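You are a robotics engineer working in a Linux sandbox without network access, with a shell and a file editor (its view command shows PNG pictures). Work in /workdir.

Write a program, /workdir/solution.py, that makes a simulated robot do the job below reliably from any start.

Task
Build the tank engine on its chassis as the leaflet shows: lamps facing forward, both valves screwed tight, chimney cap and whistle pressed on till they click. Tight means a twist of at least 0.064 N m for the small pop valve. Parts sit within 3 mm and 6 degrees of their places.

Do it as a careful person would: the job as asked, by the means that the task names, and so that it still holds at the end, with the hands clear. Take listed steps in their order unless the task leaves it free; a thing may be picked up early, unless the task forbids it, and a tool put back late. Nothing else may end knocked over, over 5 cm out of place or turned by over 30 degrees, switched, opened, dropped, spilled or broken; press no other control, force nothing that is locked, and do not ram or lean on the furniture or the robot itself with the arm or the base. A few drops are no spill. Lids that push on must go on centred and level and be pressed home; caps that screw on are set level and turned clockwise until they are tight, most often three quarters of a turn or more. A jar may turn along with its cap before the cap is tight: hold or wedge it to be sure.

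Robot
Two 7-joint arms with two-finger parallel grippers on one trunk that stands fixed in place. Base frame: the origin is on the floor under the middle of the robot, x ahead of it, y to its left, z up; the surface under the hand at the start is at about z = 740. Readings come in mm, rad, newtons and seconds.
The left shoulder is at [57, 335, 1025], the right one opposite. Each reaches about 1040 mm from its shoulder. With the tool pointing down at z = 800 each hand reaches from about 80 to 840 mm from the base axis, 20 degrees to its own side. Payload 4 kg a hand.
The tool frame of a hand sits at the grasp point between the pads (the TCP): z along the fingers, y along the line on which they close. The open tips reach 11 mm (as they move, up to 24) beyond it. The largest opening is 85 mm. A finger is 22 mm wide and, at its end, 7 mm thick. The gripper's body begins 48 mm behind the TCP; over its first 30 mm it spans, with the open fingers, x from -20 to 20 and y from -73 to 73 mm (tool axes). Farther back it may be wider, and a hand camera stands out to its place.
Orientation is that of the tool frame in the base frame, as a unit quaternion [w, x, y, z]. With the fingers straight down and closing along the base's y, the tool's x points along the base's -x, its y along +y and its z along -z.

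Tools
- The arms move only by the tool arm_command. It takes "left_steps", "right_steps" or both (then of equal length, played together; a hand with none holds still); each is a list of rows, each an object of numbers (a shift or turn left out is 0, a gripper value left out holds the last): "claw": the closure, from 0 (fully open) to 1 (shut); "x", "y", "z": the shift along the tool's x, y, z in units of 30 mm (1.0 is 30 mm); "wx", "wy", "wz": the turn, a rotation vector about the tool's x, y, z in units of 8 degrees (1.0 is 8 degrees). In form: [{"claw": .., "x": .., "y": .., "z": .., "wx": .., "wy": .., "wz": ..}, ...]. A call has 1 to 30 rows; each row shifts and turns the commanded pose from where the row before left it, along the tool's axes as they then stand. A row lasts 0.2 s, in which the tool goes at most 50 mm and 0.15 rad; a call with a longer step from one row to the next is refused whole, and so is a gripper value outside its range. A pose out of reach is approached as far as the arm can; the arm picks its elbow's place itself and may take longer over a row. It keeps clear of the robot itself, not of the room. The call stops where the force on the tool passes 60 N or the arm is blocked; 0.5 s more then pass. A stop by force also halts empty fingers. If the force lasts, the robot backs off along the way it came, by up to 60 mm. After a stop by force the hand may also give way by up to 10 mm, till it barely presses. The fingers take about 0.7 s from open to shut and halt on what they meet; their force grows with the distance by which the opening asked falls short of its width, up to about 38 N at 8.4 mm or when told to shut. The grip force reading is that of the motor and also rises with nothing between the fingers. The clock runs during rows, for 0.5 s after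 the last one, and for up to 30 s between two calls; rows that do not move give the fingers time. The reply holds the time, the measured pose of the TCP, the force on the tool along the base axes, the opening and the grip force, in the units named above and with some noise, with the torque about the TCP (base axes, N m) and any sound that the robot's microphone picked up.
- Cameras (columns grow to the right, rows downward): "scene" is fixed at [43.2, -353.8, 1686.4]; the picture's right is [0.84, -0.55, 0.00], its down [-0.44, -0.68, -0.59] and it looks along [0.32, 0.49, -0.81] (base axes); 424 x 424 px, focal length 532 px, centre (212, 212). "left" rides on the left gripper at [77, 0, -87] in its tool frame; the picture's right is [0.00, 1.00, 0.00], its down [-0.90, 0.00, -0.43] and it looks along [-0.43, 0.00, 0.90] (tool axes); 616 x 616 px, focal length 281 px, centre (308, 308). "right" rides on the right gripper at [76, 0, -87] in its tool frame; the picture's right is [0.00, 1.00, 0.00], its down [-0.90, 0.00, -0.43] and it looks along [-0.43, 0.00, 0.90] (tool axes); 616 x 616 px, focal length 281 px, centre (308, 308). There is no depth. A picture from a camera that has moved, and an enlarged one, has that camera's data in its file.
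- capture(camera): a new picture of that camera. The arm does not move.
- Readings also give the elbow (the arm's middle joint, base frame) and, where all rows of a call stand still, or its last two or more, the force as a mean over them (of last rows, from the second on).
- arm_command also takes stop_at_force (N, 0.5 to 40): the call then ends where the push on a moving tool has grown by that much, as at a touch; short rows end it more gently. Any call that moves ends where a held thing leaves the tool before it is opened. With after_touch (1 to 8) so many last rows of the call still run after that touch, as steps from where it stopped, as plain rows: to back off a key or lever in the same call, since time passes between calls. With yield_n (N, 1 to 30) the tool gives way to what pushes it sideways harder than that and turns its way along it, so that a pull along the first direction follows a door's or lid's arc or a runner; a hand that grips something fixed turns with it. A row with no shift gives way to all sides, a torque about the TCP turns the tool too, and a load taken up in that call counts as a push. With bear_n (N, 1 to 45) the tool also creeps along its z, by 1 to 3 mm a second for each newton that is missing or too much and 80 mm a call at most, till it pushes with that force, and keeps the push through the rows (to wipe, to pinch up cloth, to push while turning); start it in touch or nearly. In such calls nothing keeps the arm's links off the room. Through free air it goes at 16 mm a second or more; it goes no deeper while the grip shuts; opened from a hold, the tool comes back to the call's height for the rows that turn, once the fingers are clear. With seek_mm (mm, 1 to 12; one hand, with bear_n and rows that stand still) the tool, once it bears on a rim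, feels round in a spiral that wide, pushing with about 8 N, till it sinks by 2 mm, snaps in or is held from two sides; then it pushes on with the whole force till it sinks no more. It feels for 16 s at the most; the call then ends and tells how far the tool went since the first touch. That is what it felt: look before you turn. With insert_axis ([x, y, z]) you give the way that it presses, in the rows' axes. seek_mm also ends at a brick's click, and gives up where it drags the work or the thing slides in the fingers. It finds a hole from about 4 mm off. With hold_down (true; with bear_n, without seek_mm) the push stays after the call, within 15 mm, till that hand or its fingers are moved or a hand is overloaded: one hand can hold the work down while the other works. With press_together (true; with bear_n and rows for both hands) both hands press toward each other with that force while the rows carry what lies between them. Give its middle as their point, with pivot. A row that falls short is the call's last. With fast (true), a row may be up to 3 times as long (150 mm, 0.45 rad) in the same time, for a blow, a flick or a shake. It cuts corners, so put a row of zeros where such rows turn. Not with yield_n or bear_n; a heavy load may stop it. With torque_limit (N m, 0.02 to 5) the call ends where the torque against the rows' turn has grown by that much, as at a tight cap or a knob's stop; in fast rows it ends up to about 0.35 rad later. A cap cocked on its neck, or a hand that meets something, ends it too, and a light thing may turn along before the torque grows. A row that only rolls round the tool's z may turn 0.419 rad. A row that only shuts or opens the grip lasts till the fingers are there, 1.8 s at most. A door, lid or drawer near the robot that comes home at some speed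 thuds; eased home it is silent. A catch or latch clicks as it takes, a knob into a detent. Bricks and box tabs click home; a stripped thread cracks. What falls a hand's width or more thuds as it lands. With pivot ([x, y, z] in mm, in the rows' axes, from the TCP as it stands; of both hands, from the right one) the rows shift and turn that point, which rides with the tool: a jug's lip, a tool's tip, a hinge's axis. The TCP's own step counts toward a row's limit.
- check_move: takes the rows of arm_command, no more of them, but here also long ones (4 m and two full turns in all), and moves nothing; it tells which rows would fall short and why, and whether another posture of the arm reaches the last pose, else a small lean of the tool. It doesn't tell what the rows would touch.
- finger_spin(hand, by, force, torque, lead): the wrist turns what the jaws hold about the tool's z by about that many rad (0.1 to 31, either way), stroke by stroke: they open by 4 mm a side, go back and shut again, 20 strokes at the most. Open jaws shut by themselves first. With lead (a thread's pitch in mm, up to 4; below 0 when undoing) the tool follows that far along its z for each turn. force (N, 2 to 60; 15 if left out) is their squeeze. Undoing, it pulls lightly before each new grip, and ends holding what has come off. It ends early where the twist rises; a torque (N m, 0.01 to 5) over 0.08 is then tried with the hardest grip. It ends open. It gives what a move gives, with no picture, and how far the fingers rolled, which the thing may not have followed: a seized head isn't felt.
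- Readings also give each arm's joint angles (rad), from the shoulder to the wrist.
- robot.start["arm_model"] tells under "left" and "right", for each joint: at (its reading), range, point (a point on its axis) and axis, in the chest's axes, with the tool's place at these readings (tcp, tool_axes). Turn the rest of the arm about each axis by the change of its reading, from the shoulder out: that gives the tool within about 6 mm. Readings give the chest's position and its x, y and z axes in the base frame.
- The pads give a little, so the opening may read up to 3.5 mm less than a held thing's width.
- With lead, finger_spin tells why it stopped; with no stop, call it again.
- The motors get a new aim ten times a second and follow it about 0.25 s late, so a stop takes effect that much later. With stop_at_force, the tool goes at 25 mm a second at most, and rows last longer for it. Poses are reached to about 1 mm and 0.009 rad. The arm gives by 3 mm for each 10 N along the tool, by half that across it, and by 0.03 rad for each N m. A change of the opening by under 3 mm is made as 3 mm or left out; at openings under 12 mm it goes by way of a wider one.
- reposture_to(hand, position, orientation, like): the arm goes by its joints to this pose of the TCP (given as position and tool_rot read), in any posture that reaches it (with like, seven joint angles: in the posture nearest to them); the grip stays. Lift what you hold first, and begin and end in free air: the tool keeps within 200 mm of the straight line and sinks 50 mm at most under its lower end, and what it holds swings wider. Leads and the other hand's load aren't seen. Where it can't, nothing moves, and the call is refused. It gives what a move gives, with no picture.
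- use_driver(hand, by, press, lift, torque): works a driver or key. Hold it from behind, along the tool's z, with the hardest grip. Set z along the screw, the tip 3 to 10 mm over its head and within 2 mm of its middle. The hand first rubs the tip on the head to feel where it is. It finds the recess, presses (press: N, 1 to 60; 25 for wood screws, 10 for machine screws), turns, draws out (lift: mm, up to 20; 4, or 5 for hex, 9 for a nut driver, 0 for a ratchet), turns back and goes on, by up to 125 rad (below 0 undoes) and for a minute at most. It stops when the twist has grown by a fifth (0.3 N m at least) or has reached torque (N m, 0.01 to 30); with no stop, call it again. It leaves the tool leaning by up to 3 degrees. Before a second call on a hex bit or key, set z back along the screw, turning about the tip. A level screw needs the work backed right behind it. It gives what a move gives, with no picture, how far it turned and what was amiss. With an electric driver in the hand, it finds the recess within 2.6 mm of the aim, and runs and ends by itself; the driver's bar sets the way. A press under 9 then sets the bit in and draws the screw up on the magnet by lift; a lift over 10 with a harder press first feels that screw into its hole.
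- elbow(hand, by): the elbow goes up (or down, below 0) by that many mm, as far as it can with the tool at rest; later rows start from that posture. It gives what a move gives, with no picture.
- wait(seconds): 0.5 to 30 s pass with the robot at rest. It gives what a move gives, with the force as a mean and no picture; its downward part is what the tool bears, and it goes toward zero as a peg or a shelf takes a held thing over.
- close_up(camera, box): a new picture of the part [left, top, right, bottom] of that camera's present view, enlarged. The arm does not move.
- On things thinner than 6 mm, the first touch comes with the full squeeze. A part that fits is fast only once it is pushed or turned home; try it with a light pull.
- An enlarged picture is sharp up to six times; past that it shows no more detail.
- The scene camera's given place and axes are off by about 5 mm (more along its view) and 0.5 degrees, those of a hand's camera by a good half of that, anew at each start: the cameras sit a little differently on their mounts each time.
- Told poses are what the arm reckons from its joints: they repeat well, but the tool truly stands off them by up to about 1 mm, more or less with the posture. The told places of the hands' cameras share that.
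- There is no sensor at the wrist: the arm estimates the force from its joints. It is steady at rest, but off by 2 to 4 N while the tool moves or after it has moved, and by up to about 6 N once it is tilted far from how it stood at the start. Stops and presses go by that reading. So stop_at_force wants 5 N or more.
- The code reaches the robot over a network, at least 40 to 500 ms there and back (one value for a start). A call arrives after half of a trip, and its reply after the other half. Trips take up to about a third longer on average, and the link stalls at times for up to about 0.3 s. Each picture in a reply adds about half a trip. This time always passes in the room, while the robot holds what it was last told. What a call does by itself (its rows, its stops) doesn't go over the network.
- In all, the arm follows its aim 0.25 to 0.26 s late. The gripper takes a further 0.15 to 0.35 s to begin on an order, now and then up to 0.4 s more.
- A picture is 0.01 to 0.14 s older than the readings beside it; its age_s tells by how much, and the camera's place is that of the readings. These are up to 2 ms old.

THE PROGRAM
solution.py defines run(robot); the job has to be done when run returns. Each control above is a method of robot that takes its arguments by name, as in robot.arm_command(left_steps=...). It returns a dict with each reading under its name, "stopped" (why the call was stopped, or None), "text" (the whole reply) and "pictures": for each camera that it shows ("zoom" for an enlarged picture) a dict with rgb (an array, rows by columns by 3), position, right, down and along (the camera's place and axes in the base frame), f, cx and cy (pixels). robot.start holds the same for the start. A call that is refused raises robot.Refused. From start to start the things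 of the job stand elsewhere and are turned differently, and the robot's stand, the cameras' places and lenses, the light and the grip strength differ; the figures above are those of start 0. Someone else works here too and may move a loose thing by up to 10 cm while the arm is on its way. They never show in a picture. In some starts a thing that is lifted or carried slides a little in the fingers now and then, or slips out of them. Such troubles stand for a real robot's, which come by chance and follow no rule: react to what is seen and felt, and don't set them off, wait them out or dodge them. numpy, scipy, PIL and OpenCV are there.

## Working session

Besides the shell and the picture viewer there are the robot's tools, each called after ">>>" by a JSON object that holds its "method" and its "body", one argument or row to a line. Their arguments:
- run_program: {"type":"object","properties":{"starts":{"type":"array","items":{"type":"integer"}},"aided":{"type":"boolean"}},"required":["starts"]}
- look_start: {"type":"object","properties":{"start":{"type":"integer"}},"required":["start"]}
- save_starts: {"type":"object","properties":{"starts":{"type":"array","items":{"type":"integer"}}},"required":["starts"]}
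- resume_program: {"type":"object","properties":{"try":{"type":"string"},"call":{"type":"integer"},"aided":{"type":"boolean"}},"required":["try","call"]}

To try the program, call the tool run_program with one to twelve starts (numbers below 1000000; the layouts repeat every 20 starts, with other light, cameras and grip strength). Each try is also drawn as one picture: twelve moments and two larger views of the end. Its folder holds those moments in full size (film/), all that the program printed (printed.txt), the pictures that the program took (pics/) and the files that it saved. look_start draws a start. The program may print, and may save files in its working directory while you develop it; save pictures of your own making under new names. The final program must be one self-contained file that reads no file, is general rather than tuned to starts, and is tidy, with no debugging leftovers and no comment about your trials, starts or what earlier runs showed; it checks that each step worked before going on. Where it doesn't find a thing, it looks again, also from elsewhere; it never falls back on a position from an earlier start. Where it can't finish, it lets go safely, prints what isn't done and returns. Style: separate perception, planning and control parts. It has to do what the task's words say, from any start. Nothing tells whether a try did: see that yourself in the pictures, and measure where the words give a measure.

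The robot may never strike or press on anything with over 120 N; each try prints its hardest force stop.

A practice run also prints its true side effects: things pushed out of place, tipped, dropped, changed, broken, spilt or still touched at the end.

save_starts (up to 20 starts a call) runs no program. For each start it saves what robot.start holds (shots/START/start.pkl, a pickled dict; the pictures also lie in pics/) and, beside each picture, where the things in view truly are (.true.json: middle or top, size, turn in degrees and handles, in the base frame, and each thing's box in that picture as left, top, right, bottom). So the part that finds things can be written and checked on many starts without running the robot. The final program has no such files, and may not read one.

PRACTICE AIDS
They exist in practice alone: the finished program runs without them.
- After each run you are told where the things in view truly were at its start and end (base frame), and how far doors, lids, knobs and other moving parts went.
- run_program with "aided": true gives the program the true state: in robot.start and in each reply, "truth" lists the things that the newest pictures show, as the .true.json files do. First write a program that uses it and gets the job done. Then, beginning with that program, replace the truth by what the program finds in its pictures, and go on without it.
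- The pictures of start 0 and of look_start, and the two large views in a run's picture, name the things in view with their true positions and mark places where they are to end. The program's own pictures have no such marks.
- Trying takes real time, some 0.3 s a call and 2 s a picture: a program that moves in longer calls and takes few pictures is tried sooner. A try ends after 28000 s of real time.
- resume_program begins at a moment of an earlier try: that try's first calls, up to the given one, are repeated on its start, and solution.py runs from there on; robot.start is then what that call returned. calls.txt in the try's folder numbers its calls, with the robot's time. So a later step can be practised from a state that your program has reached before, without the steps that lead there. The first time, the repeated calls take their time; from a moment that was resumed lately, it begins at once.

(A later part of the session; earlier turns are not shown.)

```bash
cd /workdir; cat src/e_control.py src/f_job.py dev/trace.py dev/stub0.py dev/exp1.py dev/build.py dev/lib.py
```

```text
# ======================================================================================
# Control
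# ======================================================================================

ROW_SHIFT, ROW_TURN, ROWS = 45.0, 0.14, 30      # the longest row used, in mm and rad, and the rows in a call


class Setback(Exception):
    """A step did not work out. The job goes on from what is found then."""


def paced(start, legs, speed=ROW_SHIFT):
    """Poses one row apart along the legs of a way, slower at both ends of each leg."""
    poses = []
    for leg in legs:
        path = [poses[-1] if poses else start] + list(leg)
        steps = np.array([difference(b, a) for a, b in zip(path, path[1:])])
        lengths = np.maximum(np.linalg.norm(steps[:, :3], axis=1) / speed, np.linalg.norm(steps[:, 3:], axis=1) / ROW_TURN) + 1e-9
        ends = np.cumsum(lengths)
        for count in itertools.count(1):
            marks = np.arange(count) + 0.5
            shares = np.minimum(1, np.minimum(marks, count - marks) / (1.5 if speed > 5 else 0.5))
            if shares.sum() >= ends[-1]:
                break
        for mark in np.cumsum(shares) / shares.sum() * ends[-1] if ends[-1] > 1e-4 else ():
            i = min(np.searchsorted(ends, mark), len(ends) - 1)
            poses.append(nudged(path[i], steps[i] * (1 - (ends[i] - mark) / lengths[i])))
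    return poses


def rows_for(start, poses):
    rows = []
    for before, after in zip([start] + list(poses), poses):
        step = inverse(before) @ after
        values = np.concatenate([step[:3, 3] / 30, np.degrees(rotation_vector(step[:3, :3])) / 8])
        rows.append(dict(zip(('x', 'y', 'z', 'wx', 'wy', 'wz'), values.tolist())))
    return rows


class Link:
    """The calls to the robot, with the newest readings."""

    def __init__(self, robot):
        self.robot, self.readings = robot, dict(robot.start)

    def call(self, control, **arguments):
        reply = getattr(self.robot, control)(**arguments)
        self.readings.update(reply)
        return reply


class Arm:
    """An arm with its gripper and camera. Rows move a commanded pose that cannot be read; `aim` keeps track of it."""

    def __init__(self, link, side):
        self.link, self.side, self.aim = link, side, None
        start = link.robot.start
        model = start['arm_model'][side]
        self.roll_sign = np.sign(np.dot(model['axis'][-1], np.array(model['tool_axes'])[:, 2]))
        self.camera = View(start['pictures'][side])
        self.lens = inverse(self.tool) @ self.camera.told
        self.aim, self.mount = self.tool, np.eye(4)
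        self.load = self.in_hand = None     # the thing in the fingers and its pose in the tool frame

    def reading(self, name):
        return self.link.readings[f'{self.side}_{name}']

    @property
    def tool(self):
        w, x, y, z = self.reading('tool_rot')
        return pose(Rotation.from_quat([x, y, z, w]).as_matrix(), self.reading('position'))

    @property
    def gap(self):
        return float(np.clip(self.reading('finger_gap'), 0, FULL_GAP))

    @property
    def roll(self):
        return self.roll_sign * math.degrees(self.reading('joint angles')[-1])

    def send(self, poses, gap=None, **options):
        """Plays the poses row by row and tells why it stopped, if it did."""
        for first in range(0, len(poses), ROWS):
            chunk = poses[first:first + ROWS]
            rows = rows_for(self.aim, chunk)
            if gap is not None:
                rows[0]['claw'] = float(np.clip(1 - gap / FULL_GAP, 0, 1))
            reply = self.link.call('arm_command', **{f'{self.side}_steps': rows}, **options)
            self.aim = chunk[-1]
            if reply['stopped'] or 'bear_n' in options:
                self.aim = self.tool
            if reply['stopped']:
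                return reply['stopped']
        return None

    def move(self, *legs, gap=None):
        """Goes through free air."""
        poses = paced(self.aim, legs) or [self.aim]
        length = np.linalg.norm(poses[-1][:3, 3] - self.aim[:3, 3])
        stopped = self.send(poses, gap)
        error = difference(self.tool, self.aim)
        astray = np.linalg.norm(error[:3]) > 3 or np.linalg.norm(error[3:]) > 0.04
        self.aim = nudged(self.aim, error * (1 if astray else 0.5 * (length > 15)))
        if stopped or np.linalg.norm(error[:3]) > 8 or np.linalg.norm(error[3:]) > 0.1:
            raise Setback(f'the {self.side} arm did not arrive ({stopped or "it fell short"})')

    def settle(self, goal, tolerance=0.3):
        """Trims the commanded pose until the tool stands at the goal, against the friction in the joints."""
        for _ in range(4):
            error = difference(goal, self.tool)
            if np.linalg.norm(error[:2]) < tolerance and abs(error[2]) < 2 * tolerance and np.linalg.norm(error[3:]) < 0.012:
                break
            self.send(paced(self.aim, [[nudged(self.aim, error)]]))

    def probe(self, way, force=8.0, speed=2.0):
        """Goes slowly by this vector and tells whether it met something."""
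        return bool(self.send(paced(self.aim, [[shift(*way) @ self.aim]], speed), stop_at_force=force))

    def set_gap(self, gap):
        self.send([self.aim], gap)

    def reaches(self, poses):
        """Whether the arm can go through these poses, each of which may be far from the one before."""
        return not self.link.call('check_move', **{f'{self.side}_steps': rows_for(self.aim, poses)}).get(
            f'{self.side} hand would fall short')

    def look(self, points=None, margin=12.0):
        """A picture of the hand's camera, enlarged round the points with a margin in mm."""
        camera, size = self.camera, int(self.camera.size[0])
        camera.told = self.tool @ self.lens
        camera.set_mount(self.mount)
        if points is None:
            picture = self.link.call('capture', camera=self.side)['pictures'][self.side]
        else:
            pixels, depths = camera.project(points)
            low, high = np.clip(pixels.min(0), 0, size), np.clip(pixels.max(0), 0, size)
            side = int(np.clip((high - low).max() + 2 * margin * camera.f / np.median(depths), size / 6 + 1, size))
            left, top = np.clip((low + high - side) / 2, 0, size - side).astype(int).tolist()
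            picture = self.link.call('close_up', camera=self.side, box=[left, top, left + side, top + side])['pictures']['zoom']
        return View(picture, self.mount, [(finger_mesh(round(self.gap)), self.tool)])


# ======================================================================================
# The job
# ======================================================================================

PARKING = {'left': (350.0, 660.0, 1080.0), 'right': (330.0, -560.0, 1080.0)}
SQUEEZE = 10.0      # the fingers are asked to close this far into a part, which gives their full force


def raised(T, height):
    return shift(z=height) @ T


class Builder:
    def __init__(self, robot):
        self.link = Link(robot)
        self.arms = {side: Arm(self.link, side) for side in SHOULDERS}
        self.scene = Scene()

    # ---- Getting about

    def outline(self, arm, gap=None):
        """Points on the hand and on what it holds, in the tool frame."""
        points = [hand_points(arm.gap)] + ([hand_points(gap)] if gap else [])
        if arm.load:
            points.append(apply(arm.in_hand, arm.load.kind.mesh.surface(6.0)[0]))
        return np.concatenate(points)

    def travel(self, arm, goal, gap=None):
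        """Takes the tool over everything to the goal, with the other arm out of the way."""
        for other in self.arms.values():
            if other is not arm and np.linalg.norm(other.tool[:3, 3] - PARKING[other.side]) > 20:
                self.park(other)
        self.go(arm, goal, gap)

    def go(self, arm, goal, gap=None):
        heights = self.scene.heights(arm.load, margin=8)
        for up, across, down in route(arm.side, arm.aim, goal, arm.roll, heights, self.outline(arm, gap)):
            if arm.reaches(up + across[1::2] + down):
                return arm.move(up, across, down, gap=gap)
        raise Setback(f'the {arm.side} arm cannot get there')

    def park(self, arm):
        poses = np.array([tool_pose(PARKING[arm.side], yaw) for yaw in range(0, 360, 15)])
        rolls = arm_shape(arm.side, poses)[2]
        self.go(arm, poses[np.argmin(abs(rolls - np.clip(arm.roll, -120, 120)))])

    def above(self, arm, tool, gap, least):
        """A pose over this one at which the hand is clear of everything, at least so much higher."""
        lift = self.scene.heights(arm.load, margin=2).lift_for(self.outline(arm, gap), tool[None], 6)[0]
        return raised(tool, max(lift, least))

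    # ---- Looking

    def calibrate(self, arm):
        """Finds how the camera sits on the hand from views of the chassis from four sides."""
        chassis, views = self.scene.chassis, []
        spot = apply(chassis.pose, [110, 0, FOOTPLATE])
        poses = np.array([tool_pose(spot + Z * 75, yaw) for yaw in range(0, 360, 10)])
        rolls = arm_shape(arm.side, poses)[2]
        for k, roll in enumerate(np.sign(arm.roll) * np.array([135, 45, -45, -135])):
            self.travel(arm, raised(poses[np.argmin(abs(rolls - roll))], 70 * (k % 2)), FULL_GAP)
            views.append(arm.look(spot + rectangle(60, 60, 0), 0))
        known = looseness(chassis.pose, (6, 6, 0.5), (0.15, 0.15, 2))
        found = fit(CHASSIS.mesh, chassis.pose, views, known, self.scene.bodies(chassis), (8, 5, 3, 2, 1.2), mount=np.eye(4))
        arm.mount, chassis.pose = views[0].mount, found.pose

    # ---- Handling

    def take(self, arm, thing, move):
        """Looks at a loose part from just above, closes the fingers on it and lifts it."""
        scene, kind = self.scene, thing.kind
        grip, gap = inverse(thing.pose) @ move.take.tool, opening(move.width, move.take.play)
        self.travel(arm, self.above(arm, move.take.tool, gap, 45), gap)
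        view = arm.look(apply(thing.pose, kind.mesh.corners))
        found = fit(kind.mesh, thing.pose, [view], resting(kind, thing.pose, scene.board, 3), scene.bodies(thing), (5, 3, 1.5, 1))
        thing.pose, tool = found.pose, found.pose @ grip
        clear = raised(tool, arm.aim[2, 3] - tool[2, 3])
        arm.move([clear])
        if arm.probe(tool[:3, 3] - arm.aim[:3, 3], speed=4):
            arm.move([clear])
            raise Setback(f'the fingers met something on their way to the {kind.name}')
        arm.settle(tool, 0.7)
        in_hand = inverse(arm.tool) @ thing.pose
        arm.set_gap(move.width - SQUEEZE)
        if not -4.5 < arm.gap - move.width < 2.5:
            raise Setback(f'the fingers did not close on the {kind.name}')
        in_hand[1, 3] = inverse(grip)[1, 3]
        arm.load, arm.in_hand = thing, in_hand

    def aligned(self, arm, seat):
        """Measures the held part and its place in one picture; gives the tool pose at which the two meet."""
        scene, thing, base = self.scene, arm.load, self.scene.holder(seat.on)
        kind, tool, place = thing.kind, arm.tool, scene.place_of(seat)
        held = tool @ arm.in_hand
        view = arm.look(np.concatenate([apply(T, kind.mesh.corners) for T in (held, place @ np.diag([1, 1, 0, 1]))]), 20)
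        known = looseness(held, (1.0, 0.3, 1.0), (0.7, 3, 0.7), tool[:3, :3], apply(tool, [0, 0, 15]))
        thing.pose = fit(kind.mesh, held, [view], with_symmetry(kind, held, known), scene.bodies(thing), (4, 2, 1)).pose
        arm.in_hand = inverse(tool) @ thing.pose
        known = with_symmetry(base.kind, base.pose, looseness(base.pose, (2, 2, 0.2), (0.1, 0.1, 0.4), pivot=place[:3, 3]))
        seen = fit(base.kind.mesh, base.pose, [view], known, scene.bodies(base), (3, 2, 1)).pose
        return nearest_match(kind, thing.pose, seen @ shift(*seat.at)) @ inverse(arm.in_hand)

    def put(self, arm, seat, move):
        thing = arm.load
        self.travel(arm, self.above(arm, move.leave.tool, None, seat.depth + HOVER))
        goal = self.aligned(arm, seat)
        arm.move([raised(goal, arm.aim[2, 3] - goal[2, 3])], [raised(goal, seat.depth + 3)])
        arm.settle(raised(goal, seat.depth + 3), 0.5)
        met = arm.probe(-Z * (seat.depth + 8))
        print('  PUT', seat.name, met, (arm.tool[:3, 3] - goal[:3, 3]).round(1))
        if seat.joint == 'click':
            print(arm.link.readings['text'])
            arm.send([arm.aim] * 10, bear_n=28, insert_axis=(-Z @ arm.aim[:3, :3]).tolist())
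            print('  PRESSED', (arm.tool[:3, 3] - goal[:3, 3]).round(1), arm.link.readings['text'])
        thing.pose, thing.seat = nearest_match(thing.kind, thing.pose, self.scene.place_of(seat)), seat
        gap = opening(move.width, move.leave.play)
        arm.set_gap(gap)
        arm.load = None
        arm.move([self.above(arm, arm.aim, gap, 45)])
        self.verify(arm, thing)

    def verify(self, arm, thing):
        scene, kind = self.scene, thing.kind
        view = arm.look(apply(thing.pose, kind.mesh.corners), 20)
        known = with_symmetry(kind, thing.pose, looseness(thing.pose, (1, 1, 3), (3, 3, 3)))
        fit(kind.mesh, thing.pose, [view], known, scene.bodies(thing), (4, 2, 1))

    def fill(self, seat):
        scene = self.scene
        options = [(best_move(Site(scene, thing, thing.pose), Site(scene, thing, scene.place_of(seat)), self.arms), thing)
                   for thing in scene.loose(seat.kind)]
        move, thing = min((option for option in options if option[0]), key=lambda option: option[0].cost)
        arm = self.arms[move.side]
        self.take(arm, thing, move)
        self.put(arm, seat, move)
import pickle, time, traceback
np.set_printoptions(precision=2,suppress=True,linewidth=200)
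KINDS={k.name:k for k in LOOSE_KINDS+(CHASSIS,BOARD,CARD)}
MESHNAME={id(k.mesh):n for n,k in KINDS.items()}
LOG=[]; CALLS=[0]; PICS=[0]
_call=Link.call
def call(self,control,**a):
    CALLS[0]+=1
    r=_call(self,control,**a)
    if control in('arm_command','finger_spin','reposture_to','wait'):
        side='right' if 'right_steps' in a or a.get('hand')=='right' else 'left'
        rows=a.get(side+'_steps',[])
        print('   #%d %s %s n%d'%(CALLS[0],control[:4],side[0],len(rows)),{k:v for k,v in a.items() if not k.endswith('_steps') and k not in('insert_axis','hand')} or '','t%.0f'%r['time_s'],np.array(r[side+'_position']),'F',np.array(r[side+'_wrist_force']),'gap',r[side+'_finger_gap'],r[side+'_grasp_force'],(r['stopped'] or '').replace('the force on the tool changed by as much as was asked','TOUCH').split('; the c')[0][:120],{k:str(v)[:150] for k,v in r.items() if not k.startswith(('left_','right_','chest','left joints','right joints','stopped')) and k not in('text','time_s','stopped','pictures','truth')} or '')
    if control=='check_move' and any('fall short' in k for k in r): print('   #%d check'%CALLS[0],[str(v)[:260] for k,v in r.items() if 'fall short' in k])
    return r
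Link.call=call
_look=Arm.look
def look(self,*a,**k):
    v=_look(self,*a,**k); v.call=PICS[0]; PICS[0]+=1; v.tool=self.tool; v.gap=self.gap; v.side=self.side; return v
Arm.look=look
_fit=fit
QUIET=[False]
def fit(mesh,start,views,known,others=(),reaches=(4,2,1),mount=None):
    t0=time.time(); r=_fit(mesh,start,views,known,others,reaches,mount)
    if not QUIET[0] and all(hasattr(v,'call') for v in views):
        name=MESHNAME.get(id(mesh),'?'); d=difference(r.pose,start)
        LOG.append(dict(name=name,start=start,known=known,others=[(MESHNAME.get(id(m),'?'),T) for m,T in others],reaches=reaches,pose=r.pose,support=r.support,shown=r.shown,views=[dict(call=v.call,tool=v.tool,gap=v.gap,mount=v.mount,side=v.side) for v in views],by=traceback.extract_stack()[-2].name))
        print('  fit[%d] %s %s'%(len(LOG)-1,LOG[-1]['by'],name),[v.call for v in views],'at',r.pose[:3,3],'moved',d[:3],np.degrees(d[3:]),'sup %.2f n%d'%(r.support,r.shown),'' if mount is None else ('mount',difference(views[0].mount,np.eye(4))*[1,1,1,57.3,57.3,57.3]))
    return r
STATES={}
def dump_state(b):
    return dict(things=[(t.kind.name,t.pose,t.seat and t.seat.name,t.fast) for t in b.scene.things],board=b.scene.board.pose,
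      arms={s:(a.aim,a.mount,a.lens,a.roll_sign,a.camera.f,b.scene.things.index(a.load) if a.load else None,a.in_hand) for s,a in b.arms.items()},calls=CALLS[0],readings={k:v for k,v in b.link.readings.items() if k not in('pictures','truth')})
def load_state(robot,st):
    b=Builder.__new__(Builder); seats={s.name:s for s in LEAFLET}
    class R: start=dict(st['readings'],pictures={s:dict(rgb=np.zeros((616,616,3),'u1'),f=st['arms'][s][4],cx=308,cy=308,right=X,down=Y,along=Z,position=X) for s in SHOULDERS})
    b.__init__(R); b.link.robot=robot
    b.scene.things=[Thing(KINDS[n],T,seats.get(s),f) for n,T,s,f in st['things']]; b.scene.board=Thing(BOARD,st['board']); b.scene.chassis=[t for t in b.scene.things if t.kind is CHASSIS][0]
    for s,a in b.arms.items():
        a.aim,a.mount,a.lens,a.roll_sign,_,i,a.in_hand=st['arms'][s]; a.load=None if i is None else b.scene.things[i]
    CALLS[0]=st['calls']; return b
def mark(b,name):
    STATES[name]=dump_state(b); print('== %s  call %d'%(name,CALLS[0])); save()
def save(): pickle.dump(dict(log=LOG,states=STATES),open('trace.pkl','wb'))
def lying(origin, axis, spin=0):
    z=unit(axis); x=unit(np.cross(Z,z)); return pose(np.column_stack([x,np.cross(z,x),z]),origin)@turn(Z,spin)
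def start0_scene():
    up=lambda x,y,yaw,z=749: shift(x,y,z)@turn(Z,yaw)
    s=Scene(); s.board=Thing(BOARD,up(400,200,0,739)); s.chassis=Thing(CHASSIS,up(382.3,237,-92))
    R=pose(swing(Z,[0,-.18,.98])[:3,:3],(492.8,-200.9,750.8))@turn(Z,47)@shift(z=0)
    s.things=[s.chassis,Thing(CARD,up(623,207.5,-5.1,739)),Thing(RACK,up(510.3,47.5,-90)),Thing(DOME,up(540,-31,0)),Thing(CHIMNEY,up(320,-12,0)),Thing(BUNKER,up(520,525,0)),Thing(COAL,up(442,512,0)),
      Thing(BOILER,up(505,206,-90)),Thing(CAB,up(521,378,0)),Thing(LAMP,up(277,148,-118)),Thing(LAMP,up(283,-10,-73)),Thing(LID,up(261,438,0)),Thing(LID,up(281,507,0)),
      Thing(TANK,up(318,500,-90)),Thing(TANK,up(378,500,-90)),Thing(SANDBOX,up(427,-2,169)),Thing(SANDBOX,up(451,-75,-178)),Thing(SMOKEBOX,up(269,65,84)),
      Thing(VALVE,lying((485.3,10.3,756.1),(.21,.98,0))),Thing(VALVE,lying((504.9,-63,756),(-.93,.37,0))),Thing(WHISTLE,lying((250.2,-24.3,755.3),(.19,-.98,0))),
      Thing(CAP,up(580.4,-108,0,739.3)),Thing(ROOF,R)]
    return s
def run(robot):
    b=Builder(robot); b.scene=start0_scene()
    try:
        b.calibrate(b.arms['right']); b.calibrate(b.arms['left'])
        for seat in LEAFLET[:4]:
            mark(b,seat.name)
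            try: b.fill(seat)
            except Setback as e:
                print(e); b.scene.loose(TANK)[0].pose=shift(347.5,522,749)@turn(Z,-90); b.fill(seat)
        mark(b,'end')
    except Exception: traceback.print_exc(file=__import__('sys').stdout)
    save()
"""python dev/build.py [tail files...] -> solution.py"""
import sys,glob
parts=[open(f).read() for f in sorted(glob.glob('/workdir/src/[a-z]*.py'))]
for f in sys.argv[1:]: parts.append('\n\n'+open(f).read())
open('/workdir/solution.py','w').write(''.join(parts))
compile(''.join(parts),'solution.py','exec')
import sys,pickle,os,glob,time; sys.path.insert(0,'/workdir/dev')
from data import *; from mont import mont
for _f in sorted(glob.glob('/workdir/src/[a-z]*.py')): exec(compile(open(_f).read(),_f,'exec'))
np.set_printoptions(precision=2,suppress=True,linewidth=170)
def draw(view,bodies,crop=None,size=None,gain=1,others=None,rot=True):
    im=view.rgb.copy(); P=[]
    for i,(m,T) in enumerate(bodies):
        e=expected_edges(view,m,T,[b for j,b in enumerate(bodies) if j!=i] if others is None else others,count=400); P.append(e.pixels)
    P=np.concatenate(P+[np.zeros((0,2))]); size=size or im.shape[0]
    if crop and len(P): c=(P.min(0)+P.max(0))/2; h=(P.max(0)-P.min(0)).max()*.5*crop
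    else: c=view.size/2; h=view.size[0]/2
    s=size/(2*h); M=np.array([[s,0,size/2-s*(c[0]-.5)-.5],[0,s,size/2-s*(c[1]-.5)-.5]])
    im=cv2.warpAffine(im,M,(size,size),flags=cv2.INTER_CUBIC if s>=1 else cv2.INTER_AREA)
    if gain!=1: im=(255*(im/255.)**(1/gain)).astype('u1')
    for q in (P-c)*s+size/2:
        if 0<=q[0]<size and 0<=q[1]<size: im[int(q[1]),int(q[0])]=(255,0,255)
    return im[::-1,::-1].copy() if rot else im
CAM=pose(np.array([[0,1,0],[-.903,0,-.43],[-.43,0,.903]]).T,(76.5,0,-87))
def hviews(d,last=None,gap=85.):
    out=[]; cams={}
    for p in pics(d)[:last]:
        t=p['path'].split('_')[-1]
        if t!='zoom': cams[t]=p['position']
        hand=min(cams,key=lambda c:np.linalg.norm(cams[c]-p['position']))
        if hand=='scene': continue
        v=View(p); v.blockers=[(finger_mesh(gap),v.told@inverse(CAM))]; v.hand=hand; v.zoom=t=='zoom'; v.path=p['path']; out.append(v)
    return out
def up(x,y,yaw,z=749): return shift(x,y,z)@turn(Z,yaw)
```

View /workdir/start0/pics/000_scene.png

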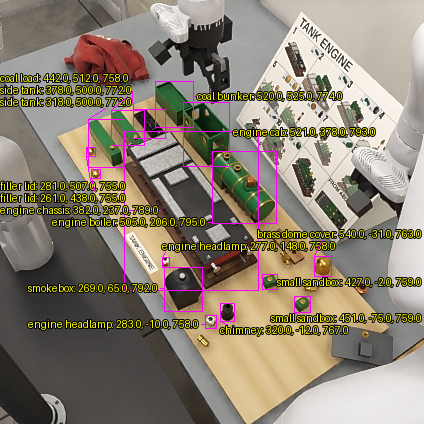

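```bash
cd /workdir; cat dev/plan0.py dev/det1.py dev/data.py dev/mont.py; tail -30 runs/010_start0/printed.txt | cut -c1-260; ls runs/010_start0 runs/010_start0/film
```

```text
exec(open('dev/lib.py').read()); exec(open('dev/stub0.py').read())
KINDS={k.name:k for k in LOOSE_KINDS+(CHASSIS,BOARD,CARD)}
def simulate(s,verbose=True):
  worst=[]
  for seat in LEAFLET:
    for n in range(4):
        t0=time.time(); mv=next_move(s,seat)
        if not mv:
            print('  ',seat.name,'NONE %.1fs'%(time.time()-t0),[t.middle.round() for t in s.loose(seat.kind)]); 
            th=s.loose(seat.kind)[0] if s.loose(seat.kind) else Thing(seat.kind,np.eye(4)); s.things+=[th]*(th not in s.things); th.pose=s.place_of(seat); th.seat=seat; break
        th=mv.thing; g=inverse(th.pose)@mv.take.tool; final=np.allclose(mv.target.pose,s.place_of(seat))
        d=lambda T:'yaw %4.0f lean %3.0f'%(yaw_of(swing(T[:3,2],-Z)@T@DOWN),angle_between(T[:3,2],-Z))
        if verbose or not final or mv.cost>55: print('  %-18s %5s cost %5.1f w %.1f take[%4.1f p%.1f %s] leave[%4.1f p%.1f %s] tip %s  %.1fs'%(seat.name if final else '>'+th.kind.name,mv.side,mv.cost,mv.width,mv.take.cost,mv.take.play,d(mv.take.tool),mv.leave.cost,mv.leave.play,d(mv.leave.tool),apply(g,[0,0,finger_tip(mv.width)]).round(1),time.time()-t0),'' if final else mv.target.centre.round(),flush=True)
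        th.pose=mv.target.pose; th.stopovers+=1
        if final: th.seat=seat; break
if __name__=='__main__' and len(sys.argv)==1: simulate(start0_scene())
exec(open('dev/col0.py').read().split("if __name__")[0])
def prep(i):
    th=true_things(i); ch=[t for t in th if t.kind is CHASSIS][0]
    allv=hviews(rundir(i)); views=[v for v in allv if v.zoom and v.f<600]
    s=Scene(); s.chassis=ch; s.things=[ch]
    for hand in ('left','right'):
        vs=[v for v in views if v.hand==hand]; mount=np.eye(4)
        fit(CHASSIS.mesh,ch.pose,vs,looseness(ch.pose,(.5,.5,.3),(.1,.1,.3)),[t.body for t in th if t is not ch],(8,5,3,2,1.5),mount=mount)
    s.board=find_board(views,ch)
    return s,views,th
SIGHT=[]; _sighted=sighted
def sighted(*a):
    r=_sighted(*a); SIGHT.append(r); return r
def report(s,found,th):
    out=[]
    for t in found:
        x=[x for x in SIGHT if x.thing is t][0]
        rivals=[y.merit for y in SIGHT if y.thing.kind is t.kind and not any(f.kind is t.kind and apart(t.kind,y.thing.pose[:3,:3],y.thing.middle,f.pose[:3,:3],f.middle)<.4*t.kind.mesh.radius for f in found)]
        err=min([(np.linalg.norm(u.pose[:3,3]-t.pose[:3,3]),abs((yaw_of(t.pose)-yaw_of(u.pose)+180/t.kind.folds)%(360/t.kind.folds)-180/t.kind.folds) if t.kind.folds else 0) for u in th if u.kind is t.kind],default=(0,0))
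        bad=err[0]>5 or err[1]>6; close=max(rivals,default=0)>x.merit-.08 or x.merit<.7
        if bad or close: out.append('%s%s(%d,%d) m%.2f r%.2f e%.0f/%.0f'%('!!' if bad else '',t.kind.name,*t.middle[:2],x.merit,max(rivals,default=0),*err))
    return ' | '.join(out)
def gallery(s,views,kinds,size=160):
    ims=[]
    for k in kinds:
        ts=[t for t in s.things if t.kind is k]
        for t in ts:
            v=min(views,key=lambda v:np.linalg.norm(v.project(t.middle)[0]-308)); ims.append(draw(v,[t.body],crop=1.5 if k.mesh.radius<40 else 1.1,size=size,others=[]))
        ims+=[np.zeros((size,size,3),'u1')]*(k.count-len(ts))
    return np.hstack(ims)
if __name__=='__main__':
  for i in map(int,sys.argv[1:]):
    SIGHT.clear(); t0=time.time(); s,views,th=prep(i)
    c=s.board.pose[:2,3]; zone=np.r_[c-[185,425],c+[195,425]]
    wanted=[k for k in LOOSE_KINDS for _ in range(k.count)]
    found=find_things(s,views,wanted,zone)
    found+=find_things(s,views,[CARD],np.r_[c+[240,-150],c+[420,150]],bars=(.3,))
    miss=[k.name for k in LOOSE_KINDS+(CARD,) if len(s.loose(k))<k.count]
    print(i,'board',s.board.pose[:2,3].round(0),'%.1f'%yaw_of(s.board.pose),'%.0fs'%(time.time()-t0),'MISSING %s'%miss if miss else '',report(s,found,th),flush=True)
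    np.save('/tmp/gal%d.npy'%i,gallery(s,views,[VALVE,WHISTLE,CAP,ROOF,RACK,CARD]))
    pickle.dump(([(t.kind.name,t.pose) for t in s.things],s.board.pose),open('dev/scene%d.pkl'%i,'wb'))
import json, glob, numpy as np
from PIL import Image
def load(path):
    path=path.replace('.png','').replace('.json','')
    d=json.load(open(path+'.json'))
    p={k:(np.array(v,float) if isinstance(v,list) else v) for k,v in d.items()}
    p['rgb']=np.array(Image.open(path+'.png').convert('RGB')); p['path']=path
    return p
def rundir(i): return f'runs/005_start{i}' if i<10 else f'runs/006_start{i}'
def pics(d): return [load(f) for f in sorted(glob.glob(d+'/pics/*.png'))]
def truth(i):
    d={}
    for c in ['scene','left','right']:
        for t in json.load(open(f'shots/{i}/pics/000_{c}.true.json'))['things']:
            d[(t['name'],tuple(t['centre']))]=t
    return list(d.values())
def ortho(p,x0,x1,y0,y1,z,s):
    import cv2
    xs=np.arange(x1,x0,-s); ys=np.arange(y1,y0,-s)
    X,Y=np.meshgrid(xs,ys,indexing='ij'); D=np.stack([X,Y,np.full_like(X,z)],-1)-p['position']
    w=D@p['along']; u=p['cx']+p['f']*(D@p['right'])/w-.5; v=p['cy']+p['f']*(D@p['down'])/w-.5
    return cv2.remap(p['rgb'],u.astype('f4'),v.astype('f4'),cv2.INTER_LINEAR)
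import sys, numpy as np
from PIL import Image, ImageDraw
def mont(files,out,cols=3,size=None,rot=False,label=True):
    ims=[]
    for f in files:
        im=Image.open(f).convert('RGB') if isinstance(f,str) else Image.fromarray(f)
        if rot: im=im.rotate(180)
        if size: im=im.resize((size,size),Image.LANCZOS)
        if label and isinstance(f,str): ImageDraw.Draw(im).text((3,3),f.split('/')[-1][:-4],fill=(255,0,255))
        ims.append(im)
    w=max(i.size[0] for i in ims);h=max(i.size[1] for i in ims)
    rows=(len(ims)+cols-1)//cols
    M=Image.new('RGB',(w*cols,h*rows))
    for i,im in enumerate(ims): M.paste(im,((i%cols)*w,(i//cols)*h))
    M.save(out)
if __name__=='__main__':
    out,cols,size,rot=sys.argv[1],int(sys.argv[2]),int(sys.argv[3]),int(sys.argv[4])
    mont(sys.argv[5:],out,cols,size or None,rot)
    try: b.fill(seat)
         ~~~~~~^^^^^^
  File "solution.py", line 1357, in fill
    self.put(arm, seat, move)
    ~~~~~~~~^^^^^^^^^^^^^^^^^
  File "solution.py", line 1327, in put
    self.travel(arm, self.above(arm, move.leave.tool, None, seat.depth + HOVER))
    ~~~~~~~~~~~^^^^^^^^^^^^^^^^^^^^^^^^^^^^^^^^^^^^^^^^^^^^^^^^^^^^^^^^^^^^^^^^^
  File "solution.py", line 1255, in travel
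    self.go(arm, goal, gap)
    ~~~~~~~^^^^^^^^^^^^^^^^
  File "solution.py", line 1261, in go
    return arm.move(up, across, down, gap=gap)
           ~~~~~~~~^^^^^^^^^^^^^^^^^^^^^^^^^^^
  File "solution.py", line 1185, in move
    raise Setback(f'the {self.side} arm did not arrive ({stopped or "it fell short"})')
<run_path>.Setback: the left arm did not arrive (stopped in row 11 (left hand): the held thing left the tool; the commanded pose is now the measured one)

During handling of the above exception, another exception occurred:

Traceback (most recent call last):
  File "solution.py", line 1428, in run
    print(e); b.scene.loose(TANK)[0].pose=shift(347.5,522,749)@turn(Z,-90); b.fill(seat)
                                                                            ~~~~~~^^^^^^
  File "solution.py", line 1356, in fill
    self.take(arm, thing, move)
    ~~~~~~~~~^^^^^^^^^^^^^^^^^^
  File "solution.py", line 1308, in take
    raise Setback(f'the fingers did not close on the {kind.name}')
<run_path>.Setback: the fingers did not close on the side tank
runs/010_start0:
calls.txt
film
film.png
pics
printed.txt
solution.py
trace.pkl

runs/010_start0/film:
00_0s.png
01_13s.png
02_19s.png
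03_30s.png
04_40s.png
05_50s.png
06_57s.png
07_70s.png
08_81s.png
09_92s.png
10_98s.png
11_108s.png
```

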